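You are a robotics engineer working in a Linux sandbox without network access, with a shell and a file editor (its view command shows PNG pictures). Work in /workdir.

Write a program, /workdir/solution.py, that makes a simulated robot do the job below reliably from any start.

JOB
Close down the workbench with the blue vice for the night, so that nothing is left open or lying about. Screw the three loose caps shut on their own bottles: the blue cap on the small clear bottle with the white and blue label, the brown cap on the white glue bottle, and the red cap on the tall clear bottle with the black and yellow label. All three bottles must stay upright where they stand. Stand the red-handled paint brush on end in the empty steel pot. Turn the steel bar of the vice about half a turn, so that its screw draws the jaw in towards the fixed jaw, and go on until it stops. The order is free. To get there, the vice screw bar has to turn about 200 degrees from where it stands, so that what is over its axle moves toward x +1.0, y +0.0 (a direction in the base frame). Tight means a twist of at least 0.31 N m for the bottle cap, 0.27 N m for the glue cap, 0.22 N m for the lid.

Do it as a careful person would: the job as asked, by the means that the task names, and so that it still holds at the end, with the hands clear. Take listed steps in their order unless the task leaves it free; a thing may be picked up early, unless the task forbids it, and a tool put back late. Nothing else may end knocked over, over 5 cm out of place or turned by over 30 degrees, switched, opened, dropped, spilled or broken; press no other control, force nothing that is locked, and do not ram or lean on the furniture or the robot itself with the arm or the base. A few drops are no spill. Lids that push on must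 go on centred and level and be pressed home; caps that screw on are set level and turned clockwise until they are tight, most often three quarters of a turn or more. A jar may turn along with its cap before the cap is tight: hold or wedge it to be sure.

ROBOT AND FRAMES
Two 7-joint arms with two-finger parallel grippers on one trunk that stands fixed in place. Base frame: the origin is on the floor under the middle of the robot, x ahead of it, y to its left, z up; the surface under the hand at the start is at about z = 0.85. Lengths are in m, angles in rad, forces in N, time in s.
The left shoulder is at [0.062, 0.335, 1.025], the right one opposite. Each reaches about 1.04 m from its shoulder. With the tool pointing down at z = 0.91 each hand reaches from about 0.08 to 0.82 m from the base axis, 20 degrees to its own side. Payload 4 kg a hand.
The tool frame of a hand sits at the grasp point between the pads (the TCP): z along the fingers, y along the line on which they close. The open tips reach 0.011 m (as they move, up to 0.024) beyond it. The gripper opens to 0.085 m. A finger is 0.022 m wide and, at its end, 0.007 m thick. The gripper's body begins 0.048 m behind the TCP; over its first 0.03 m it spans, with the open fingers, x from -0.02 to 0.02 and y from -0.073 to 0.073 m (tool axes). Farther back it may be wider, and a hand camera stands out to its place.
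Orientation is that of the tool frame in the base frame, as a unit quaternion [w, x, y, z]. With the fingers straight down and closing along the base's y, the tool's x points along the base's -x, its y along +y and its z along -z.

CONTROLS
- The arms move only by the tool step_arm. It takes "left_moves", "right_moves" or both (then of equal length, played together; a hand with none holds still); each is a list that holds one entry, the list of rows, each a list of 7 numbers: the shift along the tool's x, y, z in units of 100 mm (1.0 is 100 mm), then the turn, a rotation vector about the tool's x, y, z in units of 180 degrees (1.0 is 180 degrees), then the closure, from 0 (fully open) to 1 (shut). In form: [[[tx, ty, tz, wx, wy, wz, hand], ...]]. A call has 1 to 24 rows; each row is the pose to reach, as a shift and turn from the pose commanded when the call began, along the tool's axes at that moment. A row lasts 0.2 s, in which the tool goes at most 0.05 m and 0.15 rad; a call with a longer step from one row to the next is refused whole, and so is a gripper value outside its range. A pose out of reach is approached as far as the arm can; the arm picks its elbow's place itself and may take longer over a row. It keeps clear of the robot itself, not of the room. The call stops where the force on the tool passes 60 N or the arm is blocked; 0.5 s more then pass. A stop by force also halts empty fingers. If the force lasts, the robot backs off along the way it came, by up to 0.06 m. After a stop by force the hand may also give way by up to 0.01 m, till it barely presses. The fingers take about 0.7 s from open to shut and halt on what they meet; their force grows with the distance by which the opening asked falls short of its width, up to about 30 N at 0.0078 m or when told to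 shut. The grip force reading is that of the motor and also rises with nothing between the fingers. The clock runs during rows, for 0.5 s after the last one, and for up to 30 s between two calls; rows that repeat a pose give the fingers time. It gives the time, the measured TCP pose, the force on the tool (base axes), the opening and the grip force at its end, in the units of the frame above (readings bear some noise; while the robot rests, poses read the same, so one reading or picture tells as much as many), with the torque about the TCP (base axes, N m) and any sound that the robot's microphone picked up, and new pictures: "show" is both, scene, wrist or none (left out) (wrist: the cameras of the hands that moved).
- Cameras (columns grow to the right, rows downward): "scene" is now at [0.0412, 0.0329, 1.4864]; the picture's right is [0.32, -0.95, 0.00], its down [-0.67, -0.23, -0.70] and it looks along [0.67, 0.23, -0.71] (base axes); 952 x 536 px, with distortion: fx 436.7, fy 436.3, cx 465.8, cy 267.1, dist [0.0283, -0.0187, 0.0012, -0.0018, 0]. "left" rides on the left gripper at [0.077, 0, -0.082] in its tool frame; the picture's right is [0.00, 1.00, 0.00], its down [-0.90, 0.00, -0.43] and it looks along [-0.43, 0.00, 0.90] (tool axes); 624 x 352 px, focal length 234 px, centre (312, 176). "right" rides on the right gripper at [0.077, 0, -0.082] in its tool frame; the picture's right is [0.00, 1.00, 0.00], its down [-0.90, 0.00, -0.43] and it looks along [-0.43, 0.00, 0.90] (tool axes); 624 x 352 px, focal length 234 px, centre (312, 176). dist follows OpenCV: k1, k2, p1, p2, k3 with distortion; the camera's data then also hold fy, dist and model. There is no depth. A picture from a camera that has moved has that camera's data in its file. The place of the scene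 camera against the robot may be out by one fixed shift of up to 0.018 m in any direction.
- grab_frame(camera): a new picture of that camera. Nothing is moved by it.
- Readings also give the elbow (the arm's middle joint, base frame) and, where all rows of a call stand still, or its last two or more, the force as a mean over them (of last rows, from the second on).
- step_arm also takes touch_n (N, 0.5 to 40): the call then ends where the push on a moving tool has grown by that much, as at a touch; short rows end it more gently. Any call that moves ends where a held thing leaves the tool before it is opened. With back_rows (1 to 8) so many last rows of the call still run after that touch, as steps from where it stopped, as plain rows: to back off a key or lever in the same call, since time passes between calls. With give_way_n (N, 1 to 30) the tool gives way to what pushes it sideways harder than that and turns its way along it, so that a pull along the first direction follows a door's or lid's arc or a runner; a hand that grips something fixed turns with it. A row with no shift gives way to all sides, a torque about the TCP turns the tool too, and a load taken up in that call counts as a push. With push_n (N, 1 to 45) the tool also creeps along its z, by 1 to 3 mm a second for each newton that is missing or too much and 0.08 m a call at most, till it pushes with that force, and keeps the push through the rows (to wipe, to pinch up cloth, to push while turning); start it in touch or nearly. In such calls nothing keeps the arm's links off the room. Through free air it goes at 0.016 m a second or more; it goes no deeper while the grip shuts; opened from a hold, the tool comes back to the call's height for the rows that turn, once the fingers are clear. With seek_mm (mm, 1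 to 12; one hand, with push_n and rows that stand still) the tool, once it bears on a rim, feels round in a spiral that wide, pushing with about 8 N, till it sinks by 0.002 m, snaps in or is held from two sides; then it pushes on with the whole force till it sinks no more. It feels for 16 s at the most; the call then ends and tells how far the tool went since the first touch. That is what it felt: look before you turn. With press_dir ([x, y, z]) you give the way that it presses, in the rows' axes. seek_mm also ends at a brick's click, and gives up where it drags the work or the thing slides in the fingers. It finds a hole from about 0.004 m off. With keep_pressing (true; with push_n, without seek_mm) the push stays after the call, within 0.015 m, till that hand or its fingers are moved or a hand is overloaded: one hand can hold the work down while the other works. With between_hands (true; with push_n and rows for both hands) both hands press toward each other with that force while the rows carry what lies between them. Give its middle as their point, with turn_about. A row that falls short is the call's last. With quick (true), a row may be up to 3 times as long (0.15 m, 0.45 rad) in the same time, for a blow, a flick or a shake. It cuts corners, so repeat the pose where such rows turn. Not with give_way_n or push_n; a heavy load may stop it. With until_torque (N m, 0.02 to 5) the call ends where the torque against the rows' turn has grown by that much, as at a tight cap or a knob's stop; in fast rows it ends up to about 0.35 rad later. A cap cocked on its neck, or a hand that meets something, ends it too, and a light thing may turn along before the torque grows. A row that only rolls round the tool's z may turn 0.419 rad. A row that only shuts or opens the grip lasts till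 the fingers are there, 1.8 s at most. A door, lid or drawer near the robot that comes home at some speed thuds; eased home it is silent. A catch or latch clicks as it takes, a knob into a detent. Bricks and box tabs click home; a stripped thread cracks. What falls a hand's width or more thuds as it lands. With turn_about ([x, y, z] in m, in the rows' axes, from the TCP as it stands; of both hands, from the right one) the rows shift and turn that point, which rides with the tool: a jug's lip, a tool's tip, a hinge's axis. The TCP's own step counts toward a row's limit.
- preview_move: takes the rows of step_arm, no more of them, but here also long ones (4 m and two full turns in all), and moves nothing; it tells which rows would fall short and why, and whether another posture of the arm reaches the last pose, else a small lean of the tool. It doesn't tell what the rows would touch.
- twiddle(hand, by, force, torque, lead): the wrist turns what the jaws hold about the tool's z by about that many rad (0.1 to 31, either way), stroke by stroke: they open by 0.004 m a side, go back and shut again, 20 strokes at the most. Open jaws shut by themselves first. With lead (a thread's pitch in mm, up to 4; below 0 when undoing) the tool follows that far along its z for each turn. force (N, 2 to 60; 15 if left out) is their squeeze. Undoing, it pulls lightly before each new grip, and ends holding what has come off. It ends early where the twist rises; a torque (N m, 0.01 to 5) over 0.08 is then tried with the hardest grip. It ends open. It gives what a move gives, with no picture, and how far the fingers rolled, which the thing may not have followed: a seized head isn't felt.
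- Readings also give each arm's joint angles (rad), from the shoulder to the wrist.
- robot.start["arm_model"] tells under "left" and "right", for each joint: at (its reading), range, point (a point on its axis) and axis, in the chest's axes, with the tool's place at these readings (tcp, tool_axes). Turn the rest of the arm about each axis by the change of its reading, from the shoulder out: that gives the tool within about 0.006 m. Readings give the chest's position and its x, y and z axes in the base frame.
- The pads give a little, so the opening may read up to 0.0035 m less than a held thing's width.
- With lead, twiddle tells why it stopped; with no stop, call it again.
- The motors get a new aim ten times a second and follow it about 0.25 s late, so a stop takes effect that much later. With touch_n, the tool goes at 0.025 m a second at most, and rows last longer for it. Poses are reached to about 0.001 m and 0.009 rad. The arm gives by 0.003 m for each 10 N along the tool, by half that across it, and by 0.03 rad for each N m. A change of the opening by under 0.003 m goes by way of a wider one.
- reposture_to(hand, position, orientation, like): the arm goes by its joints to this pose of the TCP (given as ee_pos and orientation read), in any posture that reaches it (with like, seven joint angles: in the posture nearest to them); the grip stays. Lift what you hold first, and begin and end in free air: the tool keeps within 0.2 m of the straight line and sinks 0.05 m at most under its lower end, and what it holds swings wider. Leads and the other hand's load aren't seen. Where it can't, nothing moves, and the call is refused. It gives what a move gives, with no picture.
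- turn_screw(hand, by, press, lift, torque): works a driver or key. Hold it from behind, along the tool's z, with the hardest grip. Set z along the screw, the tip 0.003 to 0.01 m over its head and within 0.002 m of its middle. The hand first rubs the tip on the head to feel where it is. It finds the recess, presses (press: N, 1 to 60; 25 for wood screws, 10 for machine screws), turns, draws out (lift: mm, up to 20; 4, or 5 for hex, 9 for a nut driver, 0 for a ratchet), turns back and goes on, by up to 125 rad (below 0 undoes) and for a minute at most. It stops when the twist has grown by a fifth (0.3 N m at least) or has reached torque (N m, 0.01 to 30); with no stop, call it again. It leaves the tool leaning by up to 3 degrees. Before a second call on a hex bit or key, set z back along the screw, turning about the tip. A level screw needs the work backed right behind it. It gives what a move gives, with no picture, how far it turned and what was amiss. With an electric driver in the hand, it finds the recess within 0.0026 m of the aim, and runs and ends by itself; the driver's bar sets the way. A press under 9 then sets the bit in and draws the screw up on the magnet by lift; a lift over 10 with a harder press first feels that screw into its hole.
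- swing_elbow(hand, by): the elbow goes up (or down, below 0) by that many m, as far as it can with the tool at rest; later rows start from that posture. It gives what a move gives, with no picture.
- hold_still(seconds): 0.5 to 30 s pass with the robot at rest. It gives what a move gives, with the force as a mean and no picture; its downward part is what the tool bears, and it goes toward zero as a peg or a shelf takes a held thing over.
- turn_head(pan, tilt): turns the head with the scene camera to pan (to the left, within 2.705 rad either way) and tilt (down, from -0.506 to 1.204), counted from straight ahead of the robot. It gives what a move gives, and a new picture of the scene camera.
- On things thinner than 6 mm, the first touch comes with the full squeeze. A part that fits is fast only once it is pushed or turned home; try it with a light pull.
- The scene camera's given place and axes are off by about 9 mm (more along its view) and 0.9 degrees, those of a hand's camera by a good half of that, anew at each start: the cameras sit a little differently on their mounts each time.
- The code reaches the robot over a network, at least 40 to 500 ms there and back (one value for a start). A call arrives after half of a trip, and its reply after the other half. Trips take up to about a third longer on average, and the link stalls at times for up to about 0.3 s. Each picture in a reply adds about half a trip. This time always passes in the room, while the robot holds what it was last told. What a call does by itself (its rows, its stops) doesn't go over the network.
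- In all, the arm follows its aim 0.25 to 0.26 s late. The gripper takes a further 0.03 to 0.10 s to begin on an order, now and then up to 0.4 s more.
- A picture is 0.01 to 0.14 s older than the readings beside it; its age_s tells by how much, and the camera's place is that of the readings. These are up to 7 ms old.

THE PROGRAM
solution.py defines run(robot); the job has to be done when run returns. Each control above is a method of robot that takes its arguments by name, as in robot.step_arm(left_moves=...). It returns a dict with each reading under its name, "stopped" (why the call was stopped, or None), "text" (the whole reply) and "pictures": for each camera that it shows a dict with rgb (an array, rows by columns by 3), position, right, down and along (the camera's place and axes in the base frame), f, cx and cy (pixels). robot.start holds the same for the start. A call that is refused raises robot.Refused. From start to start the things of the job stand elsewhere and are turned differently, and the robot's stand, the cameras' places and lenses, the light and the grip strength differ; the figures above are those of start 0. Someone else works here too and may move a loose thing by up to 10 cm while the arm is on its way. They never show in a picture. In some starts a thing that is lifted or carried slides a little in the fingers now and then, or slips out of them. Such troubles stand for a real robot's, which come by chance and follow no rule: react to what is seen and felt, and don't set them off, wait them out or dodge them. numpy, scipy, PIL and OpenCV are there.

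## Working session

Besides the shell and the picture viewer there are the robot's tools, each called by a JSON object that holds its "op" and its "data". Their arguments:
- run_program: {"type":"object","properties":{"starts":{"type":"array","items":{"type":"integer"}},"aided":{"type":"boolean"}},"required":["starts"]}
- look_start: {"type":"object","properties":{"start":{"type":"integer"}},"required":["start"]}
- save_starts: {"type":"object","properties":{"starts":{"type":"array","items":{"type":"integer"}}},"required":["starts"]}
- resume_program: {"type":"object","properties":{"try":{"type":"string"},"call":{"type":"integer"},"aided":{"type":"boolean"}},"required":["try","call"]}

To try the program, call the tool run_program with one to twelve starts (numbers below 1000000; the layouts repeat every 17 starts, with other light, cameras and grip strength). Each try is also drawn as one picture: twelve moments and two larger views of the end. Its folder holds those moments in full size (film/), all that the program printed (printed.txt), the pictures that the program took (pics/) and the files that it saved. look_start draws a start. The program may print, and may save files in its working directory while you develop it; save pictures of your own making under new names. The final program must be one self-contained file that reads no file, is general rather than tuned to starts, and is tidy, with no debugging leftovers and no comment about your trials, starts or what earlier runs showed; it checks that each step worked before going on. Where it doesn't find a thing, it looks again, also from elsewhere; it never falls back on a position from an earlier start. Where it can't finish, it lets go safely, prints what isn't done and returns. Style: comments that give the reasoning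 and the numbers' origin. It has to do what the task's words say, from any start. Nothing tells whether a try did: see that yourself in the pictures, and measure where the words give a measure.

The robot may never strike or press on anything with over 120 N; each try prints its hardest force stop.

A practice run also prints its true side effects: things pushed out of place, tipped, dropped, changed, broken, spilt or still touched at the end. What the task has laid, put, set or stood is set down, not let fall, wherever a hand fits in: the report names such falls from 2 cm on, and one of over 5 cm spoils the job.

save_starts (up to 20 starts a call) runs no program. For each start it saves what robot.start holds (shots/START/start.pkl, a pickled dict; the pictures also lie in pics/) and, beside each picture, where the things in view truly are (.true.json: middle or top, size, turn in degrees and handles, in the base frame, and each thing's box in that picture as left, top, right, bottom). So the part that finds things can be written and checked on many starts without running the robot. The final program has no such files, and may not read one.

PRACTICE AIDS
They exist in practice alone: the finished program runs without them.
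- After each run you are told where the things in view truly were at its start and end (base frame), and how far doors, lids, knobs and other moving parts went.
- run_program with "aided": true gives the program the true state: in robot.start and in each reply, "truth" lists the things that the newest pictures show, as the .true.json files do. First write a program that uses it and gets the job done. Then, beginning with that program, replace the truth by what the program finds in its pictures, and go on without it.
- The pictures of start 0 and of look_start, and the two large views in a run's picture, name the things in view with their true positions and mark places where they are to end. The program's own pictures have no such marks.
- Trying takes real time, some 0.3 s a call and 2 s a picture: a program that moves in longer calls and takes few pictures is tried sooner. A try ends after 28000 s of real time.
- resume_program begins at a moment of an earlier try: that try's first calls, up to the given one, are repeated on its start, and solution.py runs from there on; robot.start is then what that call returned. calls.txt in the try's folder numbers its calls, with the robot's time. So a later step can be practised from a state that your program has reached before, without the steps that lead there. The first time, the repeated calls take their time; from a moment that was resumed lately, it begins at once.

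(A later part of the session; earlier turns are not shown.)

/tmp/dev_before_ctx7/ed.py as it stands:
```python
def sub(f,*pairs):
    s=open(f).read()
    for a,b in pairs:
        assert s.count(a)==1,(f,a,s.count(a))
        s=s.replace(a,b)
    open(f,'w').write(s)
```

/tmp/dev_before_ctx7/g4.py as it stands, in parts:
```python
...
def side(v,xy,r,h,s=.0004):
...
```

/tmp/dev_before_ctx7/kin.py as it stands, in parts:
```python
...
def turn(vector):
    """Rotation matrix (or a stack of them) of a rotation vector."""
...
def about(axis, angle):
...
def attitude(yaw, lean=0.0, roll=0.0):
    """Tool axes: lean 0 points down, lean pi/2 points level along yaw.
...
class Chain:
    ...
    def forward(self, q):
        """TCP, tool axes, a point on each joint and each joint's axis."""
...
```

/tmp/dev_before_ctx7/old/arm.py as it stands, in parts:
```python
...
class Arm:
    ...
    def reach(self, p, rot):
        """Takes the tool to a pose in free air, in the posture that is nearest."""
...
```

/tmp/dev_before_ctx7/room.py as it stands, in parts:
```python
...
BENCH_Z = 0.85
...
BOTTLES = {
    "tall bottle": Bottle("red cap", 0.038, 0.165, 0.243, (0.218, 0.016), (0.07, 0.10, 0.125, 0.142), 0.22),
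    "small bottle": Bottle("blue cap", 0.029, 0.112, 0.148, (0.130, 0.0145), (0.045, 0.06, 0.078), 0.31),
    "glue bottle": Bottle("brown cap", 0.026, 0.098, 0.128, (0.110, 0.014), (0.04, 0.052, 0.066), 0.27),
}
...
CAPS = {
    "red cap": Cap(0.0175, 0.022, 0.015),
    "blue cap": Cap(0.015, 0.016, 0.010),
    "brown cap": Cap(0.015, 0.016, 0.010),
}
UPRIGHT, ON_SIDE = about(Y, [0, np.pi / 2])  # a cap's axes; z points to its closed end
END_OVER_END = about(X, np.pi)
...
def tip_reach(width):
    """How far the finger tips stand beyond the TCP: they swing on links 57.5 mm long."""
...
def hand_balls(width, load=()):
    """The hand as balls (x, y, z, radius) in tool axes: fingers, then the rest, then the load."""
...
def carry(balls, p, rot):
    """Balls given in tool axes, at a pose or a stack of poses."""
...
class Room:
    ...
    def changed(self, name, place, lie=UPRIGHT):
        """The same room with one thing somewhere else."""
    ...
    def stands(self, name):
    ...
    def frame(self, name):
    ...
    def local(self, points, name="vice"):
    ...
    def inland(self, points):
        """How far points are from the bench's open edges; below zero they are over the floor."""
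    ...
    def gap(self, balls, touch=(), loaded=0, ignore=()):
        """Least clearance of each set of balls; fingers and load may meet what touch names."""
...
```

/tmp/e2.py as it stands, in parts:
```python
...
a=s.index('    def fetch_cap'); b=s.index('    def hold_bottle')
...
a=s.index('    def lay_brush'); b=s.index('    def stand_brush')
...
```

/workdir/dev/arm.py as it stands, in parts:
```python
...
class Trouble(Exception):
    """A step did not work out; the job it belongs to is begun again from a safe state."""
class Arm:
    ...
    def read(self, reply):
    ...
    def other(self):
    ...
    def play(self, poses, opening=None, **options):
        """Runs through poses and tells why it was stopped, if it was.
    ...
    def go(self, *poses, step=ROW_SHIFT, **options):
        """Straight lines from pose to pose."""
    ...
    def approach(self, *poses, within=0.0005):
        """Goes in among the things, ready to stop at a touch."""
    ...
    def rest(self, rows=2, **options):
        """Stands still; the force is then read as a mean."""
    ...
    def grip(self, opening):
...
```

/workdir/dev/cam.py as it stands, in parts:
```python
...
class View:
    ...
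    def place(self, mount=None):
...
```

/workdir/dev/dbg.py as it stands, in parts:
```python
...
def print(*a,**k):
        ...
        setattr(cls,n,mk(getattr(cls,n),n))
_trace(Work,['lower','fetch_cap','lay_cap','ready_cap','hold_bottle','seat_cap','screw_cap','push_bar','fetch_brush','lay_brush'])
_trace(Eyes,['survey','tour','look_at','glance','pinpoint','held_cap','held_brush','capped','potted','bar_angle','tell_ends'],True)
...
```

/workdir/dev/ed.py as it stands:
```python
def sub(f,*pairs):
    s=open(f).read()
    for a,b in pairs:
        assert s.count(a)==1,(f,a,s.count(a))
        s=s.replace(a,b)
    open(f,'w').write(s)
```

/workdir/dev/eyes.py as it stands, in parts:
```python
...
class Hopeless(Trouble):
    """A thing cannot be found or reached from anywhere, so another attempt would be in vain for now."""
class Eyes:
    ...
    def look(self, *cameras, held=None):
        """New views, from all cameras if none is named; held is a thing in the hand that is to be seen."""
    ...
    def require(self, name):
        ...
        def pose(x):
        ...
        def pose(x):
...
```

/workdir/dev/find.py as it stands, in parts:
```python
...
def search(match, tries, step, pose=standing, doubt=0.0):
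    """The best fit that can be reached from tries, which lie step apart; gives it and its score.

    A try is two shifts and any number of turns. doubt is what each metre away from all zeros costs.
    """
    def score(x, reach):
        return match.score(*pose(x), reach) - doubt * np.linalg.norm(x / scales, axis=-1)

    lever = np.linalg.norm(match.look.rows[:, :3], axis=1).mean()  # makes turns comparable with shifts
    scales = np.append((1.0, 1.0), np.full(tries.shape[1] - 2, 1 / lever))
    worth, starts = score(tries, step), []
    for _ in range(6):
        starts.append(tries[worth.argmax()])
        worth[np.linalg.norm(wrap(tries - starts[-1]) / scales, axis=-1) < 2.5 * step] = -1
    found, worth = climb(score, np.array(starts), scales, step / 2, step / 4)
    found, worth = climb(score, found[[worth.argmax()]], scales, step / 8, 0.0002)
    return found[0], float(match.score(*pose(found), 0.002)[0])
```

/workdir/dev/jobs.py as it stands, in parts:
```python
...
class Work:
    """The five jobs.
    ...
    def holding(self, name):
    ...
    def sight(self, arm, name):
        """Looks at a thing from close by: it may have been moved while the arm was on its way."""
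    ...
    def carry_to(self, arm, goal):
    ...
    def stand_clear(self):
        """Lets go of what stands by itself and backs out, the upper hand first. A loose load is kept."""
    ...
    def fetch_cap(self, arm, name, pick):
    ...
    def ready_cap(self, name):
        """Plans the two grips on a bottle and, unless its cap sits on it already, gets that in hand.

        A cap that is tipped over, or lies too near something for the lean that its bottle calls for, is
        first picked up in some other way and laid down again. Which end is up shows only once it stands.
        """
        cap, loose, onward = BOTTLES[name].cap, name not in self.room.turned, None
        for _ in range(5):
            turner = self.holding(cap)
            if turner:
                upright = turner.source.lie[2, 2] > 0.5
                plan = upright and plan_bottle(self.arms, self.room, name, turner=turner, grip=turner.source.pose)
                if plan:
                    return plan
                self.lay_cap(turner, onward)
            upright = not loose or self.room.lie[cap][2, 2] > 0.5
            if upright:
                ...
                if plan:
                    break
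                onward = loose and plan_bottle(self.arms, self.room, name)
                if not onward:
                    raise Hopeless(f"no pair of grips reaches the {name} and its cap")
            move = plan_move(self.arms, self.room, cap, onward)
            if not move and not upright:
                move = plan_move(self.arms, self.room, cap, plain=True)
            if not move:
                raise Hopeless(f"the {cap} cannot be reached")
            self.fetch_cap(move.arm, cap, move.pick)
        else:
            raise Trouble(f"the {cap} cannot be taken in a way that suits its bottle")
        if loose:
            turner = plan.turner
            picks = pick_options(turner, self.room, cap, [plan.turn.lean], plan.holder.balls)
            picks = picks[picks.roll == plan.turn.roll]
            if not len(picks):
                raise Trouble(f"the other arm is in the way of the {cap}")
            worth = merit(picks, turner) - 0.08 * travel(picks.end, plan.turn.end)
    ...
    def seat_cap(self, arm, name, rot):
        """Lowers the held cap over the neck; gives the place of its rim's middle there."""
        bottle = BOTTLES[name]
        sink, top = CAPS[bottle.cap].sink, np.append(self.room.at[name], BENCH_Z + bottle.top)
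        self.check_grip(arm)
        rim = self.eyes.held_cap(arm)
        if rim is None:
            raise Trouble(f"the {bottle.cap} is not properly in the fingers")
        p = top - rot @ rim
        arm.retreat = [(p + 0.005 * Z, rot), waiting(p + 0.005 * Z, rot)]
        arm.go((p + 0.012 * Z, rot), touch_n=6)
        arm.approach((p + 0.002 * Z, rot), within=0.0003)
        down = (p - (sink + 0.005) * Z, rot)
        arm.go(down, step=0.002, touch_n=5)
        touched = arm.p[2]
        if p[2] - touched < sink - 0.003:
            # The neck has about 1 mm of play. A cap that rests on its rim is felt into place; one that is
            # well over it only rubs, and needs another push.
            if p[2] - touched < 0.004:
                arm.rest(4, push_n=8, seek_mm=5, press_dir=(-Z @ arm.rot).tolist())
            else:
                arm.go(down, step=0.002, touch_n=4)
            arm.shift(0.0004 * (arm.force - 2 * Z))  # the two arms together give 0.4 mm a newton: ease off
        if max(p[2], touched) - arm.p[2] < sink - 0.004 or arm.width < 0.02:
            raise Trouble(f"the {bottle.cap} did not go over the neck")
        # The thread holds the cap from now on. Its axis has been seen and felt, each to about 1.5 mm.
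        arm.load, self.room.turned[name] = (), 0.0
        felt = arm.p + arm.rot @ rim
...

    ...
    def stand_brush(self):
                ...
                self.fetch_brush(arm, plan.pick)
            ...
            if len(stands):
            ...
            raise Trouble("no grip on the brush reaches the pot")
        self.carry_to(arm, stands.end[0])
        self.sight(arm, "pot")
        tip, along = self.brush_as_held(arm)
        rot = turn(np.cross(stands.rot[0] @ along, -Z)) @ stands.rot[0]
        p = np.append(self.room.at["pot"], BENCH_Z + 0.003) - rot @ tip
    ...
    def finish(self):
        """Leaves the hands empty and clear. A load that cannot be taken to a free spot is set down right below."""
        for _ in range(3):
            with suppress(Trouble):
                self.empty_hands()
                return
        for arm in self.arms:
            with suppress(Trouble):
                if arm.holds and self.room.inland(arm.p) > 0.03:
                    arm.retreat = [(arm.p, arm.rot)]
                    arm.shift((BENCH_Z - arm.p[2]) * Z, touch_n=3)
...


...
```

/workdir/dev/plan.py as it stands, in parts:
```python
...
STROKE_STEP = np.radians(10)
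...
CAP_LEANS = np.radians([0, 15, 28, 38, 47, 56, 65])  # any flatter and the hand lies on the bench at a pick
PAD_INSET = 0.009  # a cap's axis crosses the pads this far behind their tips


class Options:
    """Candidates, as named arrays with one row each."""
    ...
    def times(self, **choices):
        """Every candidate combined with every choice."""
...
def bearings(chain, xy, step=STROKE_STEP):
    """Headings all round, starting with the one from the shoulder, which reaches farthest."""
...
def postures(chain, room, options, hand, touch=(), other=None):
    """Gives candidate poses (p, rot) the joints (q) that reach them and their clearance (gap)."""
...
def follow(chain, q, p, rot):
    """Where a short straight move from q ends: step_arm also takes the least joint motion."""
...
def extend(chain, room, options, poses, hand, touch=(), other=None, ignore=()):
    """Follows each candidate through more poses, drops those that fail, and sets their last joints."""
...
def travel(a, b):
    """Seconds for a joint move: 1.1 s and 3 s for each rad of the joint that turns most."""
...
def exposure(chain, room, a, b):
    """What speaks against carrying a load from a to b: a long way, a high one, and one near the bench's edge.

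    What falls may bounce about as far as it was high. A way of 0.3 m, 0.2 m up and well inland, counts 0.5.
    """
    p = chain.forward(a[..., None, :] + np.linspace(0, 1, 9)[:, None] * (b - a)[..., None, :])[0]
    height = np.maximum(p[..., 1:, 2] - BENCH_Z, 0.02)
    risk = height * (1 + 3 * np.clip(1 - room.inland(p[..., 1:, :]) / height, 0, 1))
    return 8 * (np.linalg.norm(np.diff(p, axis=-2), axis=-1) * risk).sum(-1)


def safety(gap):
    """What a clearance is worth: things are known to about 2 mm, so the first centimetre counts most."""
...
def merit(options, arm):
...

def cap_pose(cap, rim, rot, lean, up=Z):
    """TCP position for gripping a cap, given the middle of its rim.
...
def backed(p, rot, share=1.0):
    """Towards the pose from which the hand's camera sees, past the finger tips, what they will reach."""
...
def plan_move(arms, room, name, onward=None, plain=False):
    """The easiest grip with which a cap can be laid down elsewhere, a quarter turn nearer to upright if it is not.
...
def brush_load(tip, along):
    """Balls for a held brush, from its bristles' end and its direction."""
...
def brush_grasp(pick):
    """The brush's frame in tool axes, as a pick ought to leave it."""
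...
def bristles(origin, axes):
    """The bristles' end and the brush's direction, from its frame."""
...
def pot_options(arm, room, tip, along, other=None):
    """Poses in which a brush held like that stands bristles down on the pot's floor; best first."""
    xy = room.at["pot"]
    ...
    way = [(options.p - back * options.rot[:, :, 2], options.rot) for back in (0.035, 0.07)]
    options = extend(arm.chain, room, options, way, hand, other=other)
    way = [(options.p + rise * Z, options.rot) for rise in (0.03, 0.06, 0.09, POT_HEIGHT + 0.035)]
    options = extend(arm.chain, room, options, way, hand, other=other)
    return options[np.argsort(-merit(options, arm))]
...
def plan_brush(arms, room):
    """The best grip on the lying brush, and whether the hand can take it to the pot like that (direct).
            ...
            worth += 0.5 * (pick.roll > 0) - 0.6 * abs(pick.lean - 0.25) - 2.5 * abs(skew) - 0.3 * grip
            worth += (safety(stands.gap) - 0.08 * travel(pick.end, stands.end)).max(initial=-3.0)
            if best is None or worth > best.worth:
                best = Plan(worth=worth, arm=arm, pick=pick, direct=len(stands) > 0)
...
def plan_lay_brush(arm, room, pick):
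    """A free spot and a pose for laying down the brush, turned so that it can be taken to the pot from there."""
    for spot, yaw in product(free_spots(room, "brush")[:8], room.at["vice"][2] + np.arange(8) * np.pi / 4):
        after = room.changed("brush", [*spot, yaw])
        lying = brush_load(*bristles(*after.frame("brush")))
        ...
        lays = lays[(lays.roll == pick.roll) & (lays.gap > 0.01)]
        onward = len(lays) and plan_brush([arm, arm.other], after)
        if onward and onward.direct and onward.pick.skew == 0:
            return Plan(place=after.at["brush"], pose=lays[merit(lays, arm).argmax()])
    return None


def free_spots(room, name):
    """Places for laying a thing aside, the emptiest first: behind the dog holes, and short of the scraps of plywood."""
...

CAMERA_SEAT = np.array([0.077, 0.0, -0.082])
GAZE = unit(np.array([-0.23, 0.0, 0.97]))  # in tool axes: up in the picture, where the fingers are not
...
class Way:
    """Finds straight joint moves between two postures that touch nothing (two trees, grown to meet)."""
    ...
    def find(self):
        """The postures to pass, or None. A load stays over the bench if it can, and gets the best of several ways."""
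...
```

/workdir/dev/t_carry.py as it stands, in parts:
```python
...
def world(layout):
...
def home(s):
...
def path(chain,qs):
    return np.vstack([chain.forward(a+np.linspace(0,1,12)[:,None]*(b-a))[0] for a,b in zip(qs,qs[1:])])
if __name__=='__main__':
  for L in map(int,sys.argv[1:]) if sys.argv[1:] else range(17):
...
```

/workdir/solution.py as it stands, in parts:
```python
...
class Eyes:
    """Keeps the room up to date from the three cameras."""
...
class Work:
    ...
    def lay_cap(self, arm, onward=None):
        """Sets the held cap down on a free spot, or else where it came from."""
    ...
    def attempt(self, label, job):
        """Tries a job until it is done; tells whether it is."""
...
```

View /workdir/dev/v.jpg

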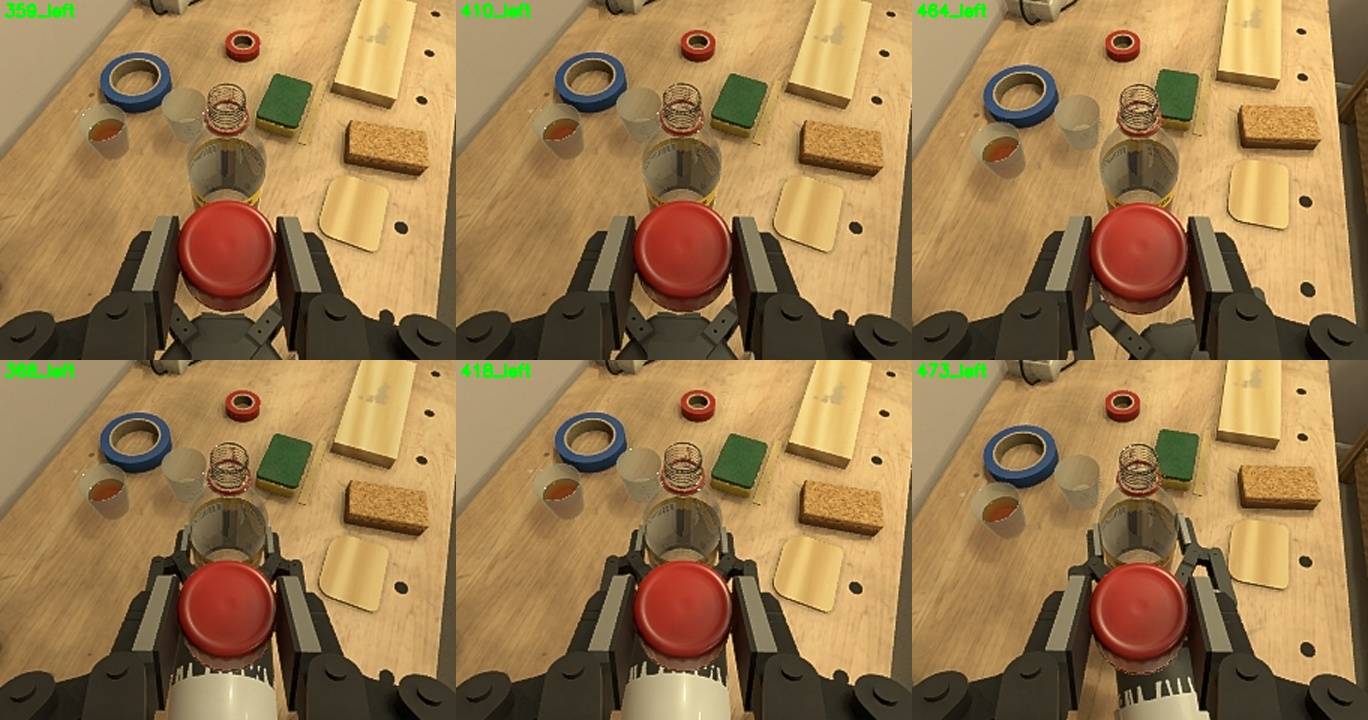

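```bash
cd /workdir/dev; python3 - <<'EOF'
from ed import sub
sub('jobs.py',('''            # The neck has about 1 mm of play. A cap that rests on its rim is felt into place; one that is
            # well over it only rubs, and needs another push.
            if p[2] - touched < 0.004:
                arm.rest(4, push_n=8, seek_mm=5, press_dir=(-Z @ arm.rot).tolist())
            else:
                arm.go(down, step=0.002, touch_n=4)
''','''            # The neck has about 1 mm of play. A cap that seems well over it may only rub, and gets another
            # push; one that stays up rests on the rim, and is felt into place.
            if p[2] - touched > 0.004:
                arm.go(down, step=0.002, touch_n=4)
            if p[2] - arm.p[2] < sink - 0.002:
                arm.rest(4, push_n=8, seek_mm=5, press_dir=(-Z @ arm.rot).tolist())
'''),
('''        self.carry_to(arm, stands.end[0])
''','''        stand = safest(arm, self.room, stands)
        self.carry_to(arm, stand.end)
'''),
('''turn(np.cross(stands.rot[0] @ along, -Z)) @ stands.rot[0]''','''turn(np.cross(stand.rot @ along, -Z)) @ stand.rot'''))
sub('plan.py',('''PAD_INSET = 0.009  # a cap's axis crosses the pads this far behind their tips
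''','''PAD_INSET = 0.009  # a cap's axis crosses the pads this far behind their tips
FETCH_RANGE = 0.92  # from a shoulder; farther out the hand lies too flat to pick things off the bench
'''),
('''a long way, a high one, and one near the bench's edge.

    What falls may bounce about as far as it was high. A way of 0.3 m, 0.2 m up and well inland, counts 0.5.
    """
    p = chain.forward(a[..., None, :] + np.linspace(0, 1, 9)[:, None] * (b - a)[..., None, :])[0]
    height = np.maximum(p[..., 1:, 2] - BENCH_Z, 0.02)
    risk = height * (1 + 3 * np.clip(1 - room.inland(p[..., 1:, :]) / height, 0, 1))
    return 8 * (np.linalg.norm(np.diff(p, axis=-2), axis=-1) * risk).sum(-1)
''','''a long way, a high one, and one from which it would be lost.

    What falls may bounce about as far as it was high, over the bench's edge or out of both arms' reach.
    A way of 0.3 m, 0.2 m up and well inland, counts 0.5.
    """
    p = chain.forward(a[..., None, :] + np.linspace(0, 1, 9)[:, None] * (b - a)[..., None, :])[0]
    out = np.linalg.norm(np.abs(p[..., :2]) - np.abs(chain.shoulder[:2]), axis=-1)
    height = np.maximum(p[..., 2] - BENCH_Z, 0.02)
    risk = height * (1 + 3 * np.clip(1 - np.minimum(room.inland(p), FETCH_RANGE - out) / height, 0, 1))
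    return 8 * (np.linalg.norm(np.diff(p, axis=-2), axis=-1) * risk[..., 1:]).sum(-1)
'''),
('''def cap_pose(cap, rim''','''def safest(arm, room, options):
    """The best candidate to take a load to. The likeliest few are judged by the real way there, round the things."""
    worth, real = merit(options, arm), {}
    for k in np.argsort(exposure(arm.chain, room, arm.q, options.end) - worth):
        if len(real) < 5 and all(np.abs(options.end[k] - options.end[other]).max() > 0.3 for other in real):
            way = Way(arm.chain, room, arm.q, options.end[k], arm.hand, arm.other.balls, len(arm.shunned)).find()
            cost = np.inf if way is None else exposure(arm.chain, room, np.vstack([arm.q, way[:-1]]), way).sum()
            real[k] = worth[k] - cost
    return options[max(real, key=real.get)]


def cap_pose(cap, rim'''),
('''    """Poses in which a brush held like that stands bristles down on the pot's floor; best first."""''','''    """Poses in which a brush held like that stands bristles down on the pot's floor."""'''),
('''    options = extend(arm.chain, room, options, way, hand, other=other)
    return options[np.argsort(-merit(options, arm))]
''','''    return extend(arm.chain, room, options, way, hand, other=other)
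'''),
('''            worth += (safety(stands.gap) - 0.08 * travel(pick.end, stands.end)).max(initial=-3.0)
''','''            carrying = 0.08 * travel(pick.end, stands.end) + exposure(arm.chain, room, pick.end, stands.end)
            worth += (safety(stands.gap) - carrying).max(initial=-3.0)
'''),
('''    """A free spot and a pose for laying down the brush, turned so that it can be taken to the pot from there."""
    for spot, yaw in product(free_spots(room, "brush")[:8], room.at["vice"][2] + np.arange(8) * np.pi / 4):
''','''    """The easiest free spot for laying down the brush, turned so that it can be taken to the pot from there."""
    found = []
    for spot, yaw in product(free_spots(room, "brush")[:12], room.at["vice"][2] + np.arange(8) * np.pi / 4):
'''),
('''        onward = len(lays) and plan_brush([arm, arm.other], after)
        if onward and onward.direct and onward.pick.skew == 0:
            return Plan(place=after.at["brush"], pose=lays[merit(lays, arm).argmax()])
    return None
''','''        if len(lays):
            found.append(((merit(lays, arm) - exposure(arm.chain, room, arm.q, lays.end)).max(), after, lays))
    for _, after, lays in sorted(found, key=lambda entry: -entry[0]):
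        onward = plan_brush([arm, arm.other], after)
        if onward and onward.direct and onward.pick.skew == 0:
            return Plan(place=after.at["brush"], pose=safest(arm, room, lays))
    return None
'''))
s=open('t_carry.py').read()
s=s[:s.index("if __name__")]+'''def carries(s,show=True,tag=''):
    """Plans the brush job; gives the carries' paths."""
    room=s.room; out=[]
    for _ in range(2):
        home(s); t=time.time(); plan=plan_brush(s.arms,room)
        if plan is None: return None
        arm,pick=plan.arm,plan.pick; b=room.at.pop('brush')
        tip,along=bristles(*brush_grasp(pick)); arm.q=pick.end; arm.width=.02; arm.load=brush_load(tip,along)
        st=pot_options(arm,room,tip,along,arm.other.balls); lay=None
        if len(st): goal=safest(arm,room,st)
        else:
            lay=plan_lay_brush(arm,room,pick)
            if lay is None: return None
            goal=lay.pose
        way=Way(arm.chain,room,arm.q,goal.end,arm.hand,arm.other.balls).find()
        if way is None: return None
        qs=np.vstack([arm.q,way]); P=path(arm.chain,qs); out.append(P)
        if show: print(tag,arm.side[0],'brush',b,*(('LAY',lay.place) if lay else ('pot',room.at['pot'])),'grip',pick.grip,'lean',round(np.degrees(pick.lean)),'roll %d gaps %d %d'%(pick.roll,pick.gap*1000,goal.gap*1000),'legs',len(way),'T %.0f'%travel(qs[1:],qs[:-1]).sum(),'len %.2f'%np.linalg.norm(np.diff(P,axis=0),axis=1).sum(),'z %.2f'%(P[:,2].max()-.85),'x %.2f'%P[:,0].max(),'inl %.2f'%room.inland(P).min(),'expo %.2f'%exposure(arm.chain,room,qs[:-1],qs[1:]).sum(),'%.0fs'%(time.time()-t),flush=True)
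        if not lay: return out
        room.at['brush']=lay.place
if __name__=='__main__':
  for L in map(int,sys.argv[1:]) if sys.argv[1:] else range(17):
    s=world(L)
    for c in CAPS: s.room.at.pop(c)
    if carries(s,tag=L) is None: print(L,'FAILED')
'''
open('t_carry.py','w').write(s)
EOF
OMP_NUM_THREADS=1 timeout 560 python3 t_carry.py
```

```text
0 r brush [ 0.57 -0.08  3.66] pot [ 0.89 -0.06] grip 0 lean 0 roll 3 gaps 45 38 legs 1 T 7 len 0.40 z 0.25 x 0.88 inl 0.05 expo 1.27 4s
1 l brush [0.63 0.03 3.62] pot [0.96 0.28] grip 0 lean 0 roll 3 gaps 45 12 legs 2 T 7 len 0.39 z 0.25 x 0.95 inl 0.13 expo 1.19 3s
2 r brush [0.57 0.01 3.61] pot [0.84 0.2 ] grip 0 lean 0 roll 3 gaps 45 25 legs 2 T 8 len 0.36 z 0.25 x 0.83 inl 0.11 expo 0.65 5s
3 l brush [0.54 0.02 3.75] pot [0.82 0.04] grip 0 lean 12 roll 3 gaps 46 40 legs 3 T 8 len 0.31 z 0.26 x 0.80 inl 0.11 expo 0.85 4s
4 l brush [0.86 0.14 3.28] LAY [0.56 0.14 3.93] grip 0 lean -30 roll 3 gaps 44 44 legs 1 T 5 len 0.31 z 0.12 x 0.87 inl 0.19 expo 0.30 4s
4 l brush [0.56 0.14 3.93] pot [0.71 0.21] grip 0 lean 12 roll 0 gaps 24 40 legs 2 T 7 len 0.21 z 0.25 x 0.70 inl 0.26 expo 0.35 4s
5 r brush [0.56 0.12 0.1 ] pot [0.72 0.01] grip 1 lean 0 roll 3 gaps 12 16 legs 2 T 6 len 0.32 z 0.22 x 0.72 inl 0.02 expo 0.90 2s
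6 l brush [0.56 0.03 3.47] pot [0.89 0.26] grip 0 lean 12 roll 3 gaps 46 40 legs 2 T 7 len 0.41 z 0.25 x 0.88 inl 0.08 expo 0.94 3s
7 r brush [ 0.57 -0.01  3.94] pot [0.69 0.01] grip 0 lean -15 roll 3 gaps 25 29 legs 2 T 9 len 0.28 z 0.24 x 0.69 inl 0.06 expo 1.08 4s
8 l brush [ 0.52 -0.11  4.35] pot [ 0.96 -0.14] grip 0 lean 0 roll 3 gaps 27 38 legs 2 T 8 len 0.51 z 0.25 x 0.95 inl 0.11 expo 2.13 5s
9 l brush [ 0.59 -0.06  4.89] pot [ 0.79 -0.09] grip 0 lean 12 roll 3 gaps 46 36 legs 2 T 9 len 0.28 z 0.25 x 0.78 inl 0.04 expo 0.94 6s
10 l brush [0.8  0.18 5.61] pot [0.87 0.36] grip 0 lean 12 roll 3 gaps 41 40 legs 2 T 7 len 0.24 z 0.25 x 0.85 inl 0.25 expo 0.57 3s
11 r brush [ 0.59  0.03 -0.23] pot [0.82 0.2 ] grip 1 lean 0 roll 3 gaps 22 16 legs 2 T 8 len 0.41 z 0.22 x 0.82 inl 0.11 expo 0.58 3s
12 l brush [ 0.63 -0.01  4.54] pot [ 0.74 -0.01] grip 0 lean 24 roll 3 gaps 34 40 legs 2 T 8 len 0.23 z 0.27 x 0.74 inl 0.08 expo 0.90 5s
13 r brush [0.5  0.04 1.6 ] pot [0.62 0.02] grip 1 lean -15 roll 3 gaps 5 13 legs 2 T 7 len 0.25 z 0.22 x 0.62 inl 0.03 expo 0.83 3s
14 r brush [ 0.67 -0.    2.15] pot [0.9 0.1] grip 0 lean 24 roll 3 gaps 44 40 legs 1 T 9 len 0.31 z 0.25 x 0.88 inl -0.00 expo 1.09 4s
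15 r brush [0.52 0.01 2.15] pot [0.92 0.2 ] grip 0 lean 24 roll 3 gaps 45 40 legs 2 T 6 len 0.44 z 0.25 x 0.90 inl 0.02 expo 1.51 3s
16 r brush [ 0.81 -0.07  1.75] pot [0.72 0.  ] grip 1 lean 48 roll 3 gaps 33 18 legs 3 T 7 len 0.48 z 0.25 x 0.81 inl -0.03 expo 1.05 4s
```

```bash
cd /workdir/dev; cat > t_bd.py <<'EOF'
"""Brush dropped near its carry: can the job still be planned?"""
from t_carry import *
part,count=int(sys.argv[1]),int(sys.argv[2]); n=ok=0
for L in range(part,17,2):
    rng=np.random.default_rng(L); s=world(L)
    for c in CAPS: s.room.at.pop(c)
    P=np.vstack(carries(s,False))
    for _ in range(count):
        while True:
            place=np.array([*(P[rng.integers(len(P)),:2]+rng.normal(0,.05,2)),rng.uniform(0,6.28)]); s.room.at['brush']=place
            lying=brush_load(*bristles(*s.room.frame('brush')))
            if s.room.gap(lying,ignore=('brush','bench','clutter','bar'))>-.003 and s.room.inland(np.append(place[:2],0))>.01: break
        t=time.time(); r=carries(s,False); n+=1; ok+=r is not None
        if r is None or time.time()-t>25:
            uv=s.room.changed('brush',place).local(np.append(place[:2],0))[:2]
            print(L,'FAIL' if r is None else 'slow',place,'uv',uv,'out %.2f'%np.hypot(place[0]-.062,abs(place[1])-.335),'pot',s.room.at['pot'],'held' if 'brush' not in s.room.at else '','%.0fs'%(time.time()-t),flush=True)
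print(ok,n)
EOF
export OMP_NUM_THREADS=1; (timeout 570 python3 t_bd.py 0 10 > o1.txt 2>&1 &); timeout 570 python3 t_bd.py 1 10 > o2.txt 2>&1; sleep 45; cat o1.txt o2.txt
```

```text
8 FAIL [ 1.02 -0.11  1.4 ] uv [0.52 0.49] out 0.99 pot [ 0.96 -0.14]  0s
10 FAIL [0.82 0.35 1.42] uv [0.44 0.45] out 0.76 pot [0.87 0.36]  0s
14 FAIL [0.83 0.16 4.79] uv [0.45 0.31] out 0.79 pot [0.9 0.1]  0s
1 FAIL [0.95 0.23 5.96] uv [0.57 0.37] out 0.89 pot [0.96 0.28]  0s
1 FAIL [0.9  0.17 4.95] uv [0.52 0.31] out 0.86 pot [0.96 0.28]  0s
1 FAIL [0.93 0.36 3.92] uv [0.56 0.5 ] out 0.87 pot [0.96 0.28]  0s
5 FAIL [0.46 0.12 3.1 ] uv [0.03 0.22] out 0.45 pot [0.72 0.01]  0s
9 FAIL [ 0.84 -0.08  5.22] uv [0.46 0.11] out 0.82 pot [ 0.79 -0.09]  0s
9 FAIL [ 0.74 -0.08  4.43] uv [0.36 0.12] out 0.73 pot [ 0.79 -0.09]  0s
9 FAIL [ 0.78 -0.05  0.83] uv [0.4  0.15] out 0.77 pot [ 0.79 -0.09]  0s
11 FAIL [0.52 0.16 1.  ] uv [0.09 0.31] out 0.49 pot [0.82 0.2 ]  0s
72 80
```

```bash
cd /workdir/dev
python3 - <<'EOF'
from ed import sub
sub('plan.py',('''CAMERA_SEAT = ''','''def drag_pose(room, name, along, rot):
    """TCP position that sets the lowest edge of the shut finger tips on top of a cap, or along the brush."""
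    if name in CAPS:
        top = np.append(room.at[name], BENCH_Z + (CAPS[name].height if room.stands(name) else 2 * CAPS[name].radius))
    else:
        origin, axes = room.frame(name)
        top = origin + np.multiply.outer(along, axes[:, 0]) + 0.011 * Z
    return top - tip_reach(0.0) * rot[..., 2] + 0.011 * np.sign(rot[..., 2, :1]) * rot[..., 0]


def plan_drag(arms, room, name):
    """For a thing that lies where no grip fits: how to press the shut finger tips on it and draw it to where one does."""
    place, hand, touch, found = room.at[name], hand_balls(0.0), (name, "bench"), []
    if name in CAPS:
        spots, balls = [0.0], np.array([(*place, BENCH_Z + 0.01, CAPS[name].radius)])
    else:
        spots, balls = (-0.058, -0.02, 0.025, 0.055), brush_load(*bristles(*room.frame(name)))
    shifts = np.vstack([length * about(Z, np.arange(16) * np.pi / 8)[:, :, 0] for length in (0.05, 0.1, 0.16)])
    shares = np.linspace(0, 1, 7)[:, None]
    swept = carry(balls, shares * shifts[:, None], np.eye(3))
    gaps = room.gap(swept, ignore=(*touch, "clutter"))
    # It may touch something as it lies, but must not be drawn any further against it, nor to the bench's edge.
    clear = (gaps[:, 1:].min(1) > min(gaps[0, 0] - 0.001, 0.004)) & (room.inland(swept[:, -1, :, :3]).min(1) > 0.02)
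    for arm in arms:
        options = Options().times(along=spots, yaw=bearings(arm.chain, place, 1.5 * STROKE_STEP),
                                  lean=np.radians([12, 28, 44, 58, 70]), roll=(0.0, np.pi))
        options.rot = attitude(options.yaw, options.lean, options.roll)
        options.p = drag_pose(room, name, options.along, options.rot)
        options = postures(arm.chain, room, options, hand, touch, arm.other.parked)
        way = [backed(options.p, options.rot, share) for share in (0.33, 0.67, 1.0)]
        options = extend(arm.chain, room, options, way, hand, touch, arm.other.parked)
        options = options[np.argsort(-merit(options, arm))[:150]]
        for shift, gap in zip(shifts[clear], gaps[clear, -1]):
            way = [(options.p + share * shift, options.rot) for share in shares[1:]]
            drags = extend(arm.chain, room, options[:], way + [backed(*way[-1], 0.5)], hand, touch, arm.other.parked)
            drags.end = follow(arm.chain, drags.q, *backed(drags.p, drags.rot))[0]
            if len(drags):
                worth = merit(drags, arm) + 15 * min(gap, 0.08) - 3 * np.linalg.norm(shift)
                found.append(Plan(worth=worth.max(), arm=arm, pose=drags[worth.argmax()], shift=shift))
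    for plan in sorted(found, key=lambda plan: -plan.worth)[:16]:
        after = room.changed(name, [*place[:2] + plan.shift[:2], *place[2:]], room.lie.get(name))
        if plan_move(arms, after, name, plain=not after.stands(name)) if name in CAPS else plan_brush(arms, after):
            return Plan(place=after.at[name], **vars(plan))
    return None


CAMERA_SEAT = '''))
EOF
sed -i 's/room.lie.get(name))$/room.lie.get(name, UPRIGHT))/' plan.py
cat > t_dr.py <<'EOF'
from t_carry import *
cases=[(8,1.02,-.11,1.4),(10,.82,.35,1.42),(14,.83,.16,4.79),(1,.95,.23,5.96),(1,.9,.17,4.95),(1,.93,.36,3.92),(5,.46,.12,3.1),(9,.84,-.08,5.22),(9,.74,-.08,4.43),(9,.78,-.05,.83),(11,.52,.16,1.),(4,1.046,.271,2.48)]
for L,*pl in cases:
    s=world(L); home(s)
    for c in CAPS: s.room.at.pop(c)
    s.room.at['brush']=np.array(pl); t=time.time()
    if plan_brush(s.arms,s.room): print(L,'pickable'); continue
    d=plan_drag(s.arms,s.room,'brush')
    print(L,pl,d and (d.arm.side,d.shift,d.pose.along,round(np.degrees(d.pose.lean)),round(d.pose.gap*1000)),'%.0fs'%(time.time()-t),flush=True)
EOF
cat > t_cd.py <<'EOF'
"""Caps dropped round their carries: which can be rescued, and how?"""
from t_carry import *
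part,count=int(sys.argv[1]),int(sys.argv[2]); import collections; res=collections.Counter()
for L in range(part,17,2):
    rng=np.random.default_rng(L); s=world(L); home(s)
    for k in range(count):
        b=list(BOTTLES)[k%3]; n=BOTTLES[b].cap; cap=CAPS[n]
        while True:
            w=rng.uniform(); p=np.append(w*s.room.at[n]+(1-w)*s.room.at[b]+rng.normal(0,.13,2),.862)
            g=s.room.gap(np.array([[*p,0.]]),ignore=(n,'bench','clutter','bar'))
            if g>cap.radius*.8 and s.room.inland(p)>.005: break
        kind=rng.choice(3,p=[.25,.5,.25]); lie=[UPRIGHT,about(Z,rng.uniform(0,6.28))@ON_SIDE,END_OVER_END][kind]
        room=s.room.changed(n,p[:2],lie); t=time.time()
        if plan_move(s.arms,room,n) or (kind and plan_move(s.arms,room,n,plain=True)): res['pinch']+=1; continue
        t1=time.time(); d=plan_drag(s.arms,room,n); res['drag' if d else 'none']+=1
        print(L,n[:3],'kind',kind,'uv',room.local(p)[:2],'out %.2f g %.3f'%(np.hypot(p[0]-.062,abs(p[1])-.335),g),d and (d.arm.side,d.shift,round(np.degrees(d.pose.lean)),round(d.pose.gap*1000)),'%.0f+%.0fs'%(t1-t,time.time()-t1),flush=True)
print(res)
EOF
export OMP_NUM_THREADS=1; (timeout 500 python3 t_cd.py 0 12 > o1.txt 2>&1 &); timeout 300 python3 t_dr.py; timeout 260 python3 t_cd.py 1 12 > o2.txt 2>&1; cat o1.txt o2.txt
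```

```text
8 [1.02, -0.11, 1.4] None 1s
10 [0.82, 0.35, 1.42] ('left', array([-0.06, -0.15,  0.  ]), np.float64(-0.058), 28, 40) 4s
14 [0.83, 0.16, 4.79] ('right', array([-0.04, -0.09,  0.  ]), np.float64(0.025), 44, 33) 4s
1 [0.95, 0.23, 5.96] ('left', array([-0.07, -0.07,  0.  ]), np.float64(0.025), 58, 19) 3s
1 [0.9, 0.17, 4.95] ('left', array([-0.02, -0.05,  0.  ]), np.float64(0.025), 44, 35) 5s
1 [0.93, 0.36, 3.92] None 0s
5 [0.46, 0.12, 3.1] ('right', array([0.04, 0.09, 0.  ]), np.float64(-0.058), 12, 17) 6s
9 [0.84, -0.08, 5.22] ('left', array([0.02, 0.05, 0.  ]), np.float64(-0.058), 58, 5) 2s
9 [0.74, -0.08, 4.43] ('left', array([-0.09,  0.04,  0.  ]), np.float64(0.055), 44, 30) 4s
9 [0.78, -0.05, 0.83] ('right', array([-0.16,  0.  ,  0.  ]), np.float64(0.055), 44, 19) 5s
11 [0.52, 0.16, 1.0] ('right', array([ 0.15, -0.06,  0.  ]), np.float64(0.025), 58, 25) 4s
4 [1.046, 0.271, 2.48] None 3s
0 blu kind 1 uv [0.41 0.54] out 0.73 g 0.031 ('right', array([-0.07, -0.07,  0.  ]), 70, 21) 0+2s
0 blu kind 1 uv [0.17 0.54] out 0.48 g 0.036 ('left', array([-0.02, -0.05,  0.  ]), 70, 16) 0+1s
2 red kind 2 uv [0.43 0.65] out 0.77 g 0.036 None 0+0s
8 red kind 2 uv [0.44 0.61] out 1.03 g 0.039 None 0+1s
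8 red kind 1 uv [0.45 0.59] out 1.03 g 0.050 None 0+1s
12 red kind 0 uv [0.51 0.48] out 0.82 g 0.061 None 0+1s
12 blu kind 0 uv [0.06 0.46] out 0.37 g 0.031 ('left', array([0.05, 0.  , 0.  ]), 44, 7) 0+1s
12 bro kind 1 uv [0.04 0.51] out 0.35 g 0.014 None 0+0s
14 bro kind 0 uv [0.38 0.4 ] out 0.70 g 0.030 None 0+1s
16 blu kind 0 uv [0.46 0.24] out 0.83 g 0.018 None 0+0s
16 red kind 1 uv [0.54 0.3 ] out 0.89 g 0.026 None 0+1s
16 blu kind 2 uv [0.33 0.36] out 0.67 g 0.034 ('left', array([0.05, 0.  , 0.  ]), 44, 7) 0+4s
16 red kind 0 uv [0.53 0.25] out 0.89 g 0.019 ('right', array([ 0.04, -0.09,  0.  ]), 70, 4) 0+1s
16 blu kind 2 uv [0.59 0.34] out 0.93 g 0.084 None 0+1s
Counter({'pinch': 94, 'none': 9, 'drag': 5})
1 blu kind 1 uv [0.31 0.37] out 0.63 g 0.012 None 0+1s
3 blu kind 1 uv [0.73 0.36] out 1.05 g 0.102 None 0+1s
7 blu kind 0 uv [0.1  0.17] out 0.52 g 0.014 ('left', array([0.04, 0.04, 0.  ]), 44, 8) 0+3s
7 bro kind 0 uv [-0.04  0.63] out 0.32 g 0.033 None 0+0s
7 red kind 1 uv [0.32 0.65] out 0.66 g 0.038 None 0+0s
7 blu kind 0 uv [0.14 0.14] out 0.57 g 0.014 ('right', array([0.  , 0.05, 0.  ]), 12, 15) 0+2s
7 bro kind 2 uv [-0.01  0.54] out 0.31 g 0.029 ('left', array([-0. , -0.1,  0. ]), 44, 17) 0+3s
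9 red kind 2 uv [0.3  0.46] out 0.63 g 0.020 ('left', array([-0.07, -0.07,  0.  ]), 70, 4) 0+5s
11 red kind 0 uv [0.55 0.62] out 0.93 g 0.071 None 0+1s
11 red kind 2 uv [0.41 0.42] out 0.79 g 0.035 None 0+1s
13 red kind 1 uv [0.54 0.43] out 0.86 g 0.069 None 0+1s
13 blu kind 0 uv [0.41 0.56] out 0.74 g 0.018 None 0+1s
15 blu kind 1 uv [0.29 0.56] out 0.62 g 0.025 None 0+0s
Counter({'pinch': 83, 'none': 9, 'drag': 4})
```

```bash
cd /workdir/dev; python3 - <<'EOF'
from ed import sub
sub('plan.py',('''    """For a thing that lies where no grip fits: how to press the shut finger tips on it and draw it to where one does."""
    place, hand, touch, found = room.at[name], hand_balls(0.0), (name, "bench"), []
    if name in CAPS:
        spots, balls = [0.0], np.array([(*place, BENCH_Z + 0.01, CAPS[name].radius)])
    else:
        spots, balls = (-0.058, -0.02, 0.025, 0.055), brush_load(*bristles(*room.frame(name)))
    shifts = np.vstack([length * about(Z, np.arange(16) * np.pi / 8)[:, :, 0] for length in (0.05, 0.1, 0.16)])
    shares = np.linspace(0, 1, 7)[:, None]
''','''    """Where to press the shut finger tips on a thing that no grip fits, and which way to draw it so that one does."""
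    place, lie = room.at[name], room.lie.get(name, UPRIGHT)
    hand, touch, found = hand_balls(0.0), (name, "bench"), []
    if name in CAPS:
        spots, balls = [0.0], np.array([(*place, BENCH_Z + 0.01, CAPS[name].radius)])
    else:
        spots, balls = (-0.058, -0.02, 0.025, 0.055), brush_load(*bristles(*room.frame(name)))
    # A cap on its side goes along its axis only; any other way it would roll out from under the fingers.
    ways = about(Z, np.arange(16) * np.pi / 8)[:, :, 0] if room.stands(name) else np.outer((1, -1), lie[:, 2])
    shifts, shares = np.vstack([length * ways for length in (0.05, 0.1, 0.16)]), np.linspace(0, 1, 7)[:, None]
'''),('''*place[2:]], room.lie.get(name, UPRIGHT))''','''*place[2:]], lie)'''))
sub('jobs.py',('''    # Caps

''','''    def drag(self, name):
        """Draws a thing out of a place where it cannot be gripped."""
        plan = plan_drag(self.arms, self.room, name)
        if plan is None:
            raise Hopeless(f"the {name} cannot be reached")
        arm, rot = plan.arm, plan.pose.rot
        arm.travel(plan.pose.end)
        self.sight(arm, name)
        arm.grip(0.0)
        p = drag_pose(self.room, name, plan.pose.along, rot)
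        arm.retreat = [backed(p, rot)]
        arm.approach((p + 0.005 * Z, rot), within=0.001)
        # The pads grip better than the bench, so a light push takes the thing along.
        if not arm.go((p - 0.008 * Z, rot), step=0.002, touch_n=2):
            raise Trouble(f"the fingers did not come down on the {name}")
        stopped = arm.shift(plan.shift, step=0.008, push_n=4, press_dir=(-Z @ arm.rot).tolist())
        arm.retreat = [(arm.p + 0.012 * Z, rot), backed(arm.p, rot, 0.5)]
        self.room.at[name] = plan.place
        self.stand_clear()
        if stopped or not self.eyes.follow(name, self.eyes.look()):
            raise Trouble(f"the {name} did not come along with the fingers")

    # Caps

'''),
('''            if not move:
                raise Hopeless(f"the {cap} cannot be reached")
            self.fetch_cap(move.arm, cap, move.pick)
''','''            if move:
                self.fetch_cap(move.arm, cap, move.pick)
            else:
                self.drag(cap)
'''),
('''        for _ in range(5):
            turner = self.holding(cap)''','''        for _ in range(6):
            turner = self.holding(cap)'''),
('''        for _ in range(2):
            if arm is None:
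                self.eyes.require("brush")
                plan = plan_brush(self.arms, self.room)
                if plan is None:
                    raise Hopeless("the brush cannot be reached")
''','''        for _ in range(3):
            if arm is None:
                self.eyes.require("brush")
                plan = plan_brush(self.arms, self.room)
                if plan is None:
                    self.drag("brush")
                    continue
'''))
sub('dbg.py',("'lower','fetch_cap'","'lower','drag','fetch_cap'"))
EOF
cat e8.py; cat e9.py
```

```text
_survey=Eyes.survey; _W=[]
_init=Work.__init__
def _wi(self,robot): _init(self,robot); _W.append(self)
Work.__init__=_wi
def _s(self):
    _survey(self); w=_W[0]; real=Eyes.hollow
    Eyes.hollow=lambda s,n,v: 1.0*(real(s,n,v)<0.35)
    for cap in CAPS:
        w.room.lie[cap]=UPSIDE_DOWN
        def job():
            if w.holding(cap): w.lay_cap(w.holding(cap))
            w.eyes.require(cap)
            while w.room.lie[cap][2,2]<.5:
                m=plan_move(w.arms,w.room,cap)
                if m is None: raise Missing('no move')
                w.fetch_cap(m.arm,cap,m.pick); w.lay_cap(m.arm)
        w.attempt('inverting '+cap,job)
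    Eyes.hollow=real
    for cap in CAPS: w.room.lie[cap]=UPRIGHT
Eyes.survey=_s
# practice only: each cap is let go once on its way, to exercise the recovery; the side look at the brush is forced
_carry=Work.carry_to; _dropped=set(); _rng=np.random.default_rng()
def _c(self,arm,goal):
    if arm.holds in CAPS and arm.holds not in _dropped:
        _dropped.add(arm.holds); arm.back_out()
        way=Way(arm.chain,self.room,arm.q,goal,arm.hand,arm.other.balls).find()
        s=_rng.uniform(0.1,1)*len(way)
        for k,q in enumerate(way):
            if s<=k: break
            arm.swing(arm.q+min(s-k,1)*(q-arm.q))
        _p('  DROP',arm.holds,arm.p); arm.grip(0.06); arm.rest(3); arm.grip(0)
        self.check_grip(arm)
    return _carry(self,arm,goal)
Work.carry_to=_c
_hb=Eyes.held_brush
def _h(self,arm):
    o,a=arm.source.grasp; arm.source.grasp=(o+(0.004,0,0.006),a); return _hb(self,arm)
Eyes.held_brush=_h
```

```bash
cd /workdir/dev; cat > e10.py <<'EOF'
# practice only: drags are forced on the brush and on a cap standing, lying and upside down
_survey=Eyes.survey; _W=[]
_init=Work.__init__
def _wi(self,robot): _init(self,robot); _W.append(self)
Work.__init__=_wi
def _s(self):
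    _survey(self); w=_W[0]; real=Eyes.tell_ends; cap=['blue cap','red cap','brown cap'][int(abs(w.room.at['pot'][0])*100)%3]
    def drag(n):
        def job():
            w.eyes.require(n); a=w.room.at[n].copy(); w.drag(n); return f"{a} -> {w.room.at[n]} lie {w.room.lie.get(n,UPRIGHT)[:,2]} true {_T[n]['centre']} {_T[n].get('tilt')}"
        w.attempt('dragging '+n,job)
    def quarter():
        w.eyes.require(cap); m=plan_move(w.arms,w.room,cap); w.fetch_cap(m.arm,cap,m.pick); w.lay_cap(m.arm)
    drag('brush'); drag(cap)
    Eyes.tell_ends=lambda *a: None
    w.room.lie[cap]=END_OVER_END
    for _ in range(2): w.attempt('turning',quarter); drag(cap)
    Eyes.tell_ends=real
Eyes.survey=_s
_pd=plan_drag
def plan_drag(*a):
    d=_pd(*a); _p('  plan_drag',d and (d.arm.side,d.shift,d.pose.along,np.degrees(d.pose.lean),d.pose.roll,d.pose.gap)); return d
EOF
python3 build.py kin room plan arm cam find eyes jobs dbg e10
```

```text
(no output)
```

{"op": "run_program", "data": {"starts": [208], "aided": true}}

```text
start 208: the program ran to its end; ended at 780 s after 515 calls; force stops 0; side effects: none; picture: runs/033_start208/film.png
truly, at the start (base frame, m): alcohol bottle middle [0.649, 0.464, 0.924], turned -175.0 degrees; round glue bottle middle [0.326, 0.169, 0.914], turned 150.0 degrees; sugar soap bottle middle [0.802, 0.342, 0.971], turned -70.0 degrees; paint brush middle [0.861, 0.14, 0.856], turned -172.0 degrees; brush pot middle [0.706, 0.213, 0.89], turned 92.0 degrees; foam model stand middle [1.564, -1.463, 0.943], turned -90.0 degrees; vice screw bar middle [0.38, -0.149, 0.896], turned to 200.0 degrees (shut 0.0, open 200.0); vice jaw middle [0.38, -0.074, 0.92], slid to 0.0033 (shut 0.0, open 0.08); wood stain tin middle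 [0.45, 0.425, 0.909], turned -10.0 degrees; glue cap middle [0.565, 0.12, 0.858], turned -90.0 degrees; bottle cap middle [0.655, 0.12, 0.858], turned -90.0 degrees
truly, at the end (base frame, m): alcohol bottle middle [0.649, 0.464, 0.924], turned -175.0 degrees; round glue bottle middle [0.326, 0.169, 0.914], turned 150.0 degrees; sugar soap bottle middle [0.804, 0.342, 0.971], turned -71.0 degrees; paint brush middle [0.706, 0.213, 0.931], turned 65.0 degrees; brush pot middle [0.706, 0.213, 0.89], turned 92.0 degrees; foam model stand middle [1.564, -1.463, 0.943], turned -90.0 degrees; vice screw bar middle [0.38, -0.145, 0.896], turned to -0.0 degrees (shut 0.0, open 200.0); glue cap middle [0.326, 0.169, 0.974], turned 19.0 degrees
truly, parts that move: vice screw bar turns from 0 (shut) to 200 (open) degrees: 200 at the start, -0 to 200 on the way, -0 at the end; vice jaw slides from 0 (shut) to 80 (open) mm: 3.3 at the start, -0 to 3.3 on the way, -0 at the end; left side bench drawer slides from 0 (shut) to 385 (open) mm: 0 at the start, 0 to 0 on the way, 0 at the end
Done dragging brush: [0.861  0.1403 3.2817] -> [0.8992 0.0479 3.2817] lie [0. 0. 1.] true [0.897, 0.048, 0.856] 0.
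Done dragging red cap: [0.7458 0.1201] -> [0.7415 0.1152] lie [0. 0. 1.] true [0.745, 0.12, 0.861] 0.
Done turning: None.
Done dragging red cap: [0.4791 0.2163] -> [0.4578 0.2273] lie [-0.2392 -0.971  -0.    ] true [0.48, 0.217, 0.867] 90.
While turning: the red cap is not quite as it was seen before.
Done turning: None.
Done dragging red cap: [0.4791 0.2163] -> [0.509  0.2239] lie [-0.9503 -0.3115  0.    ] true [0.482, 0.214, 0.861] 180.
Done closing the glue bottle: tight at 0.46 N m after 263 degrees.
Done closing the small bottle: tight at 0.49 N m after 264 degrees.
Done closing the tall bottle: tight at 0.42 N m after 267 degrees.
While standing the brush in the pot: the brush is not quite as it was seen before.
While standing the brush in the pot: the brush has slipped out of the fingers.
Done standing the brush in the pot: it stands on end.
Done closing the vice: at its stop after 201 degrees.
All five jobs are done.
```

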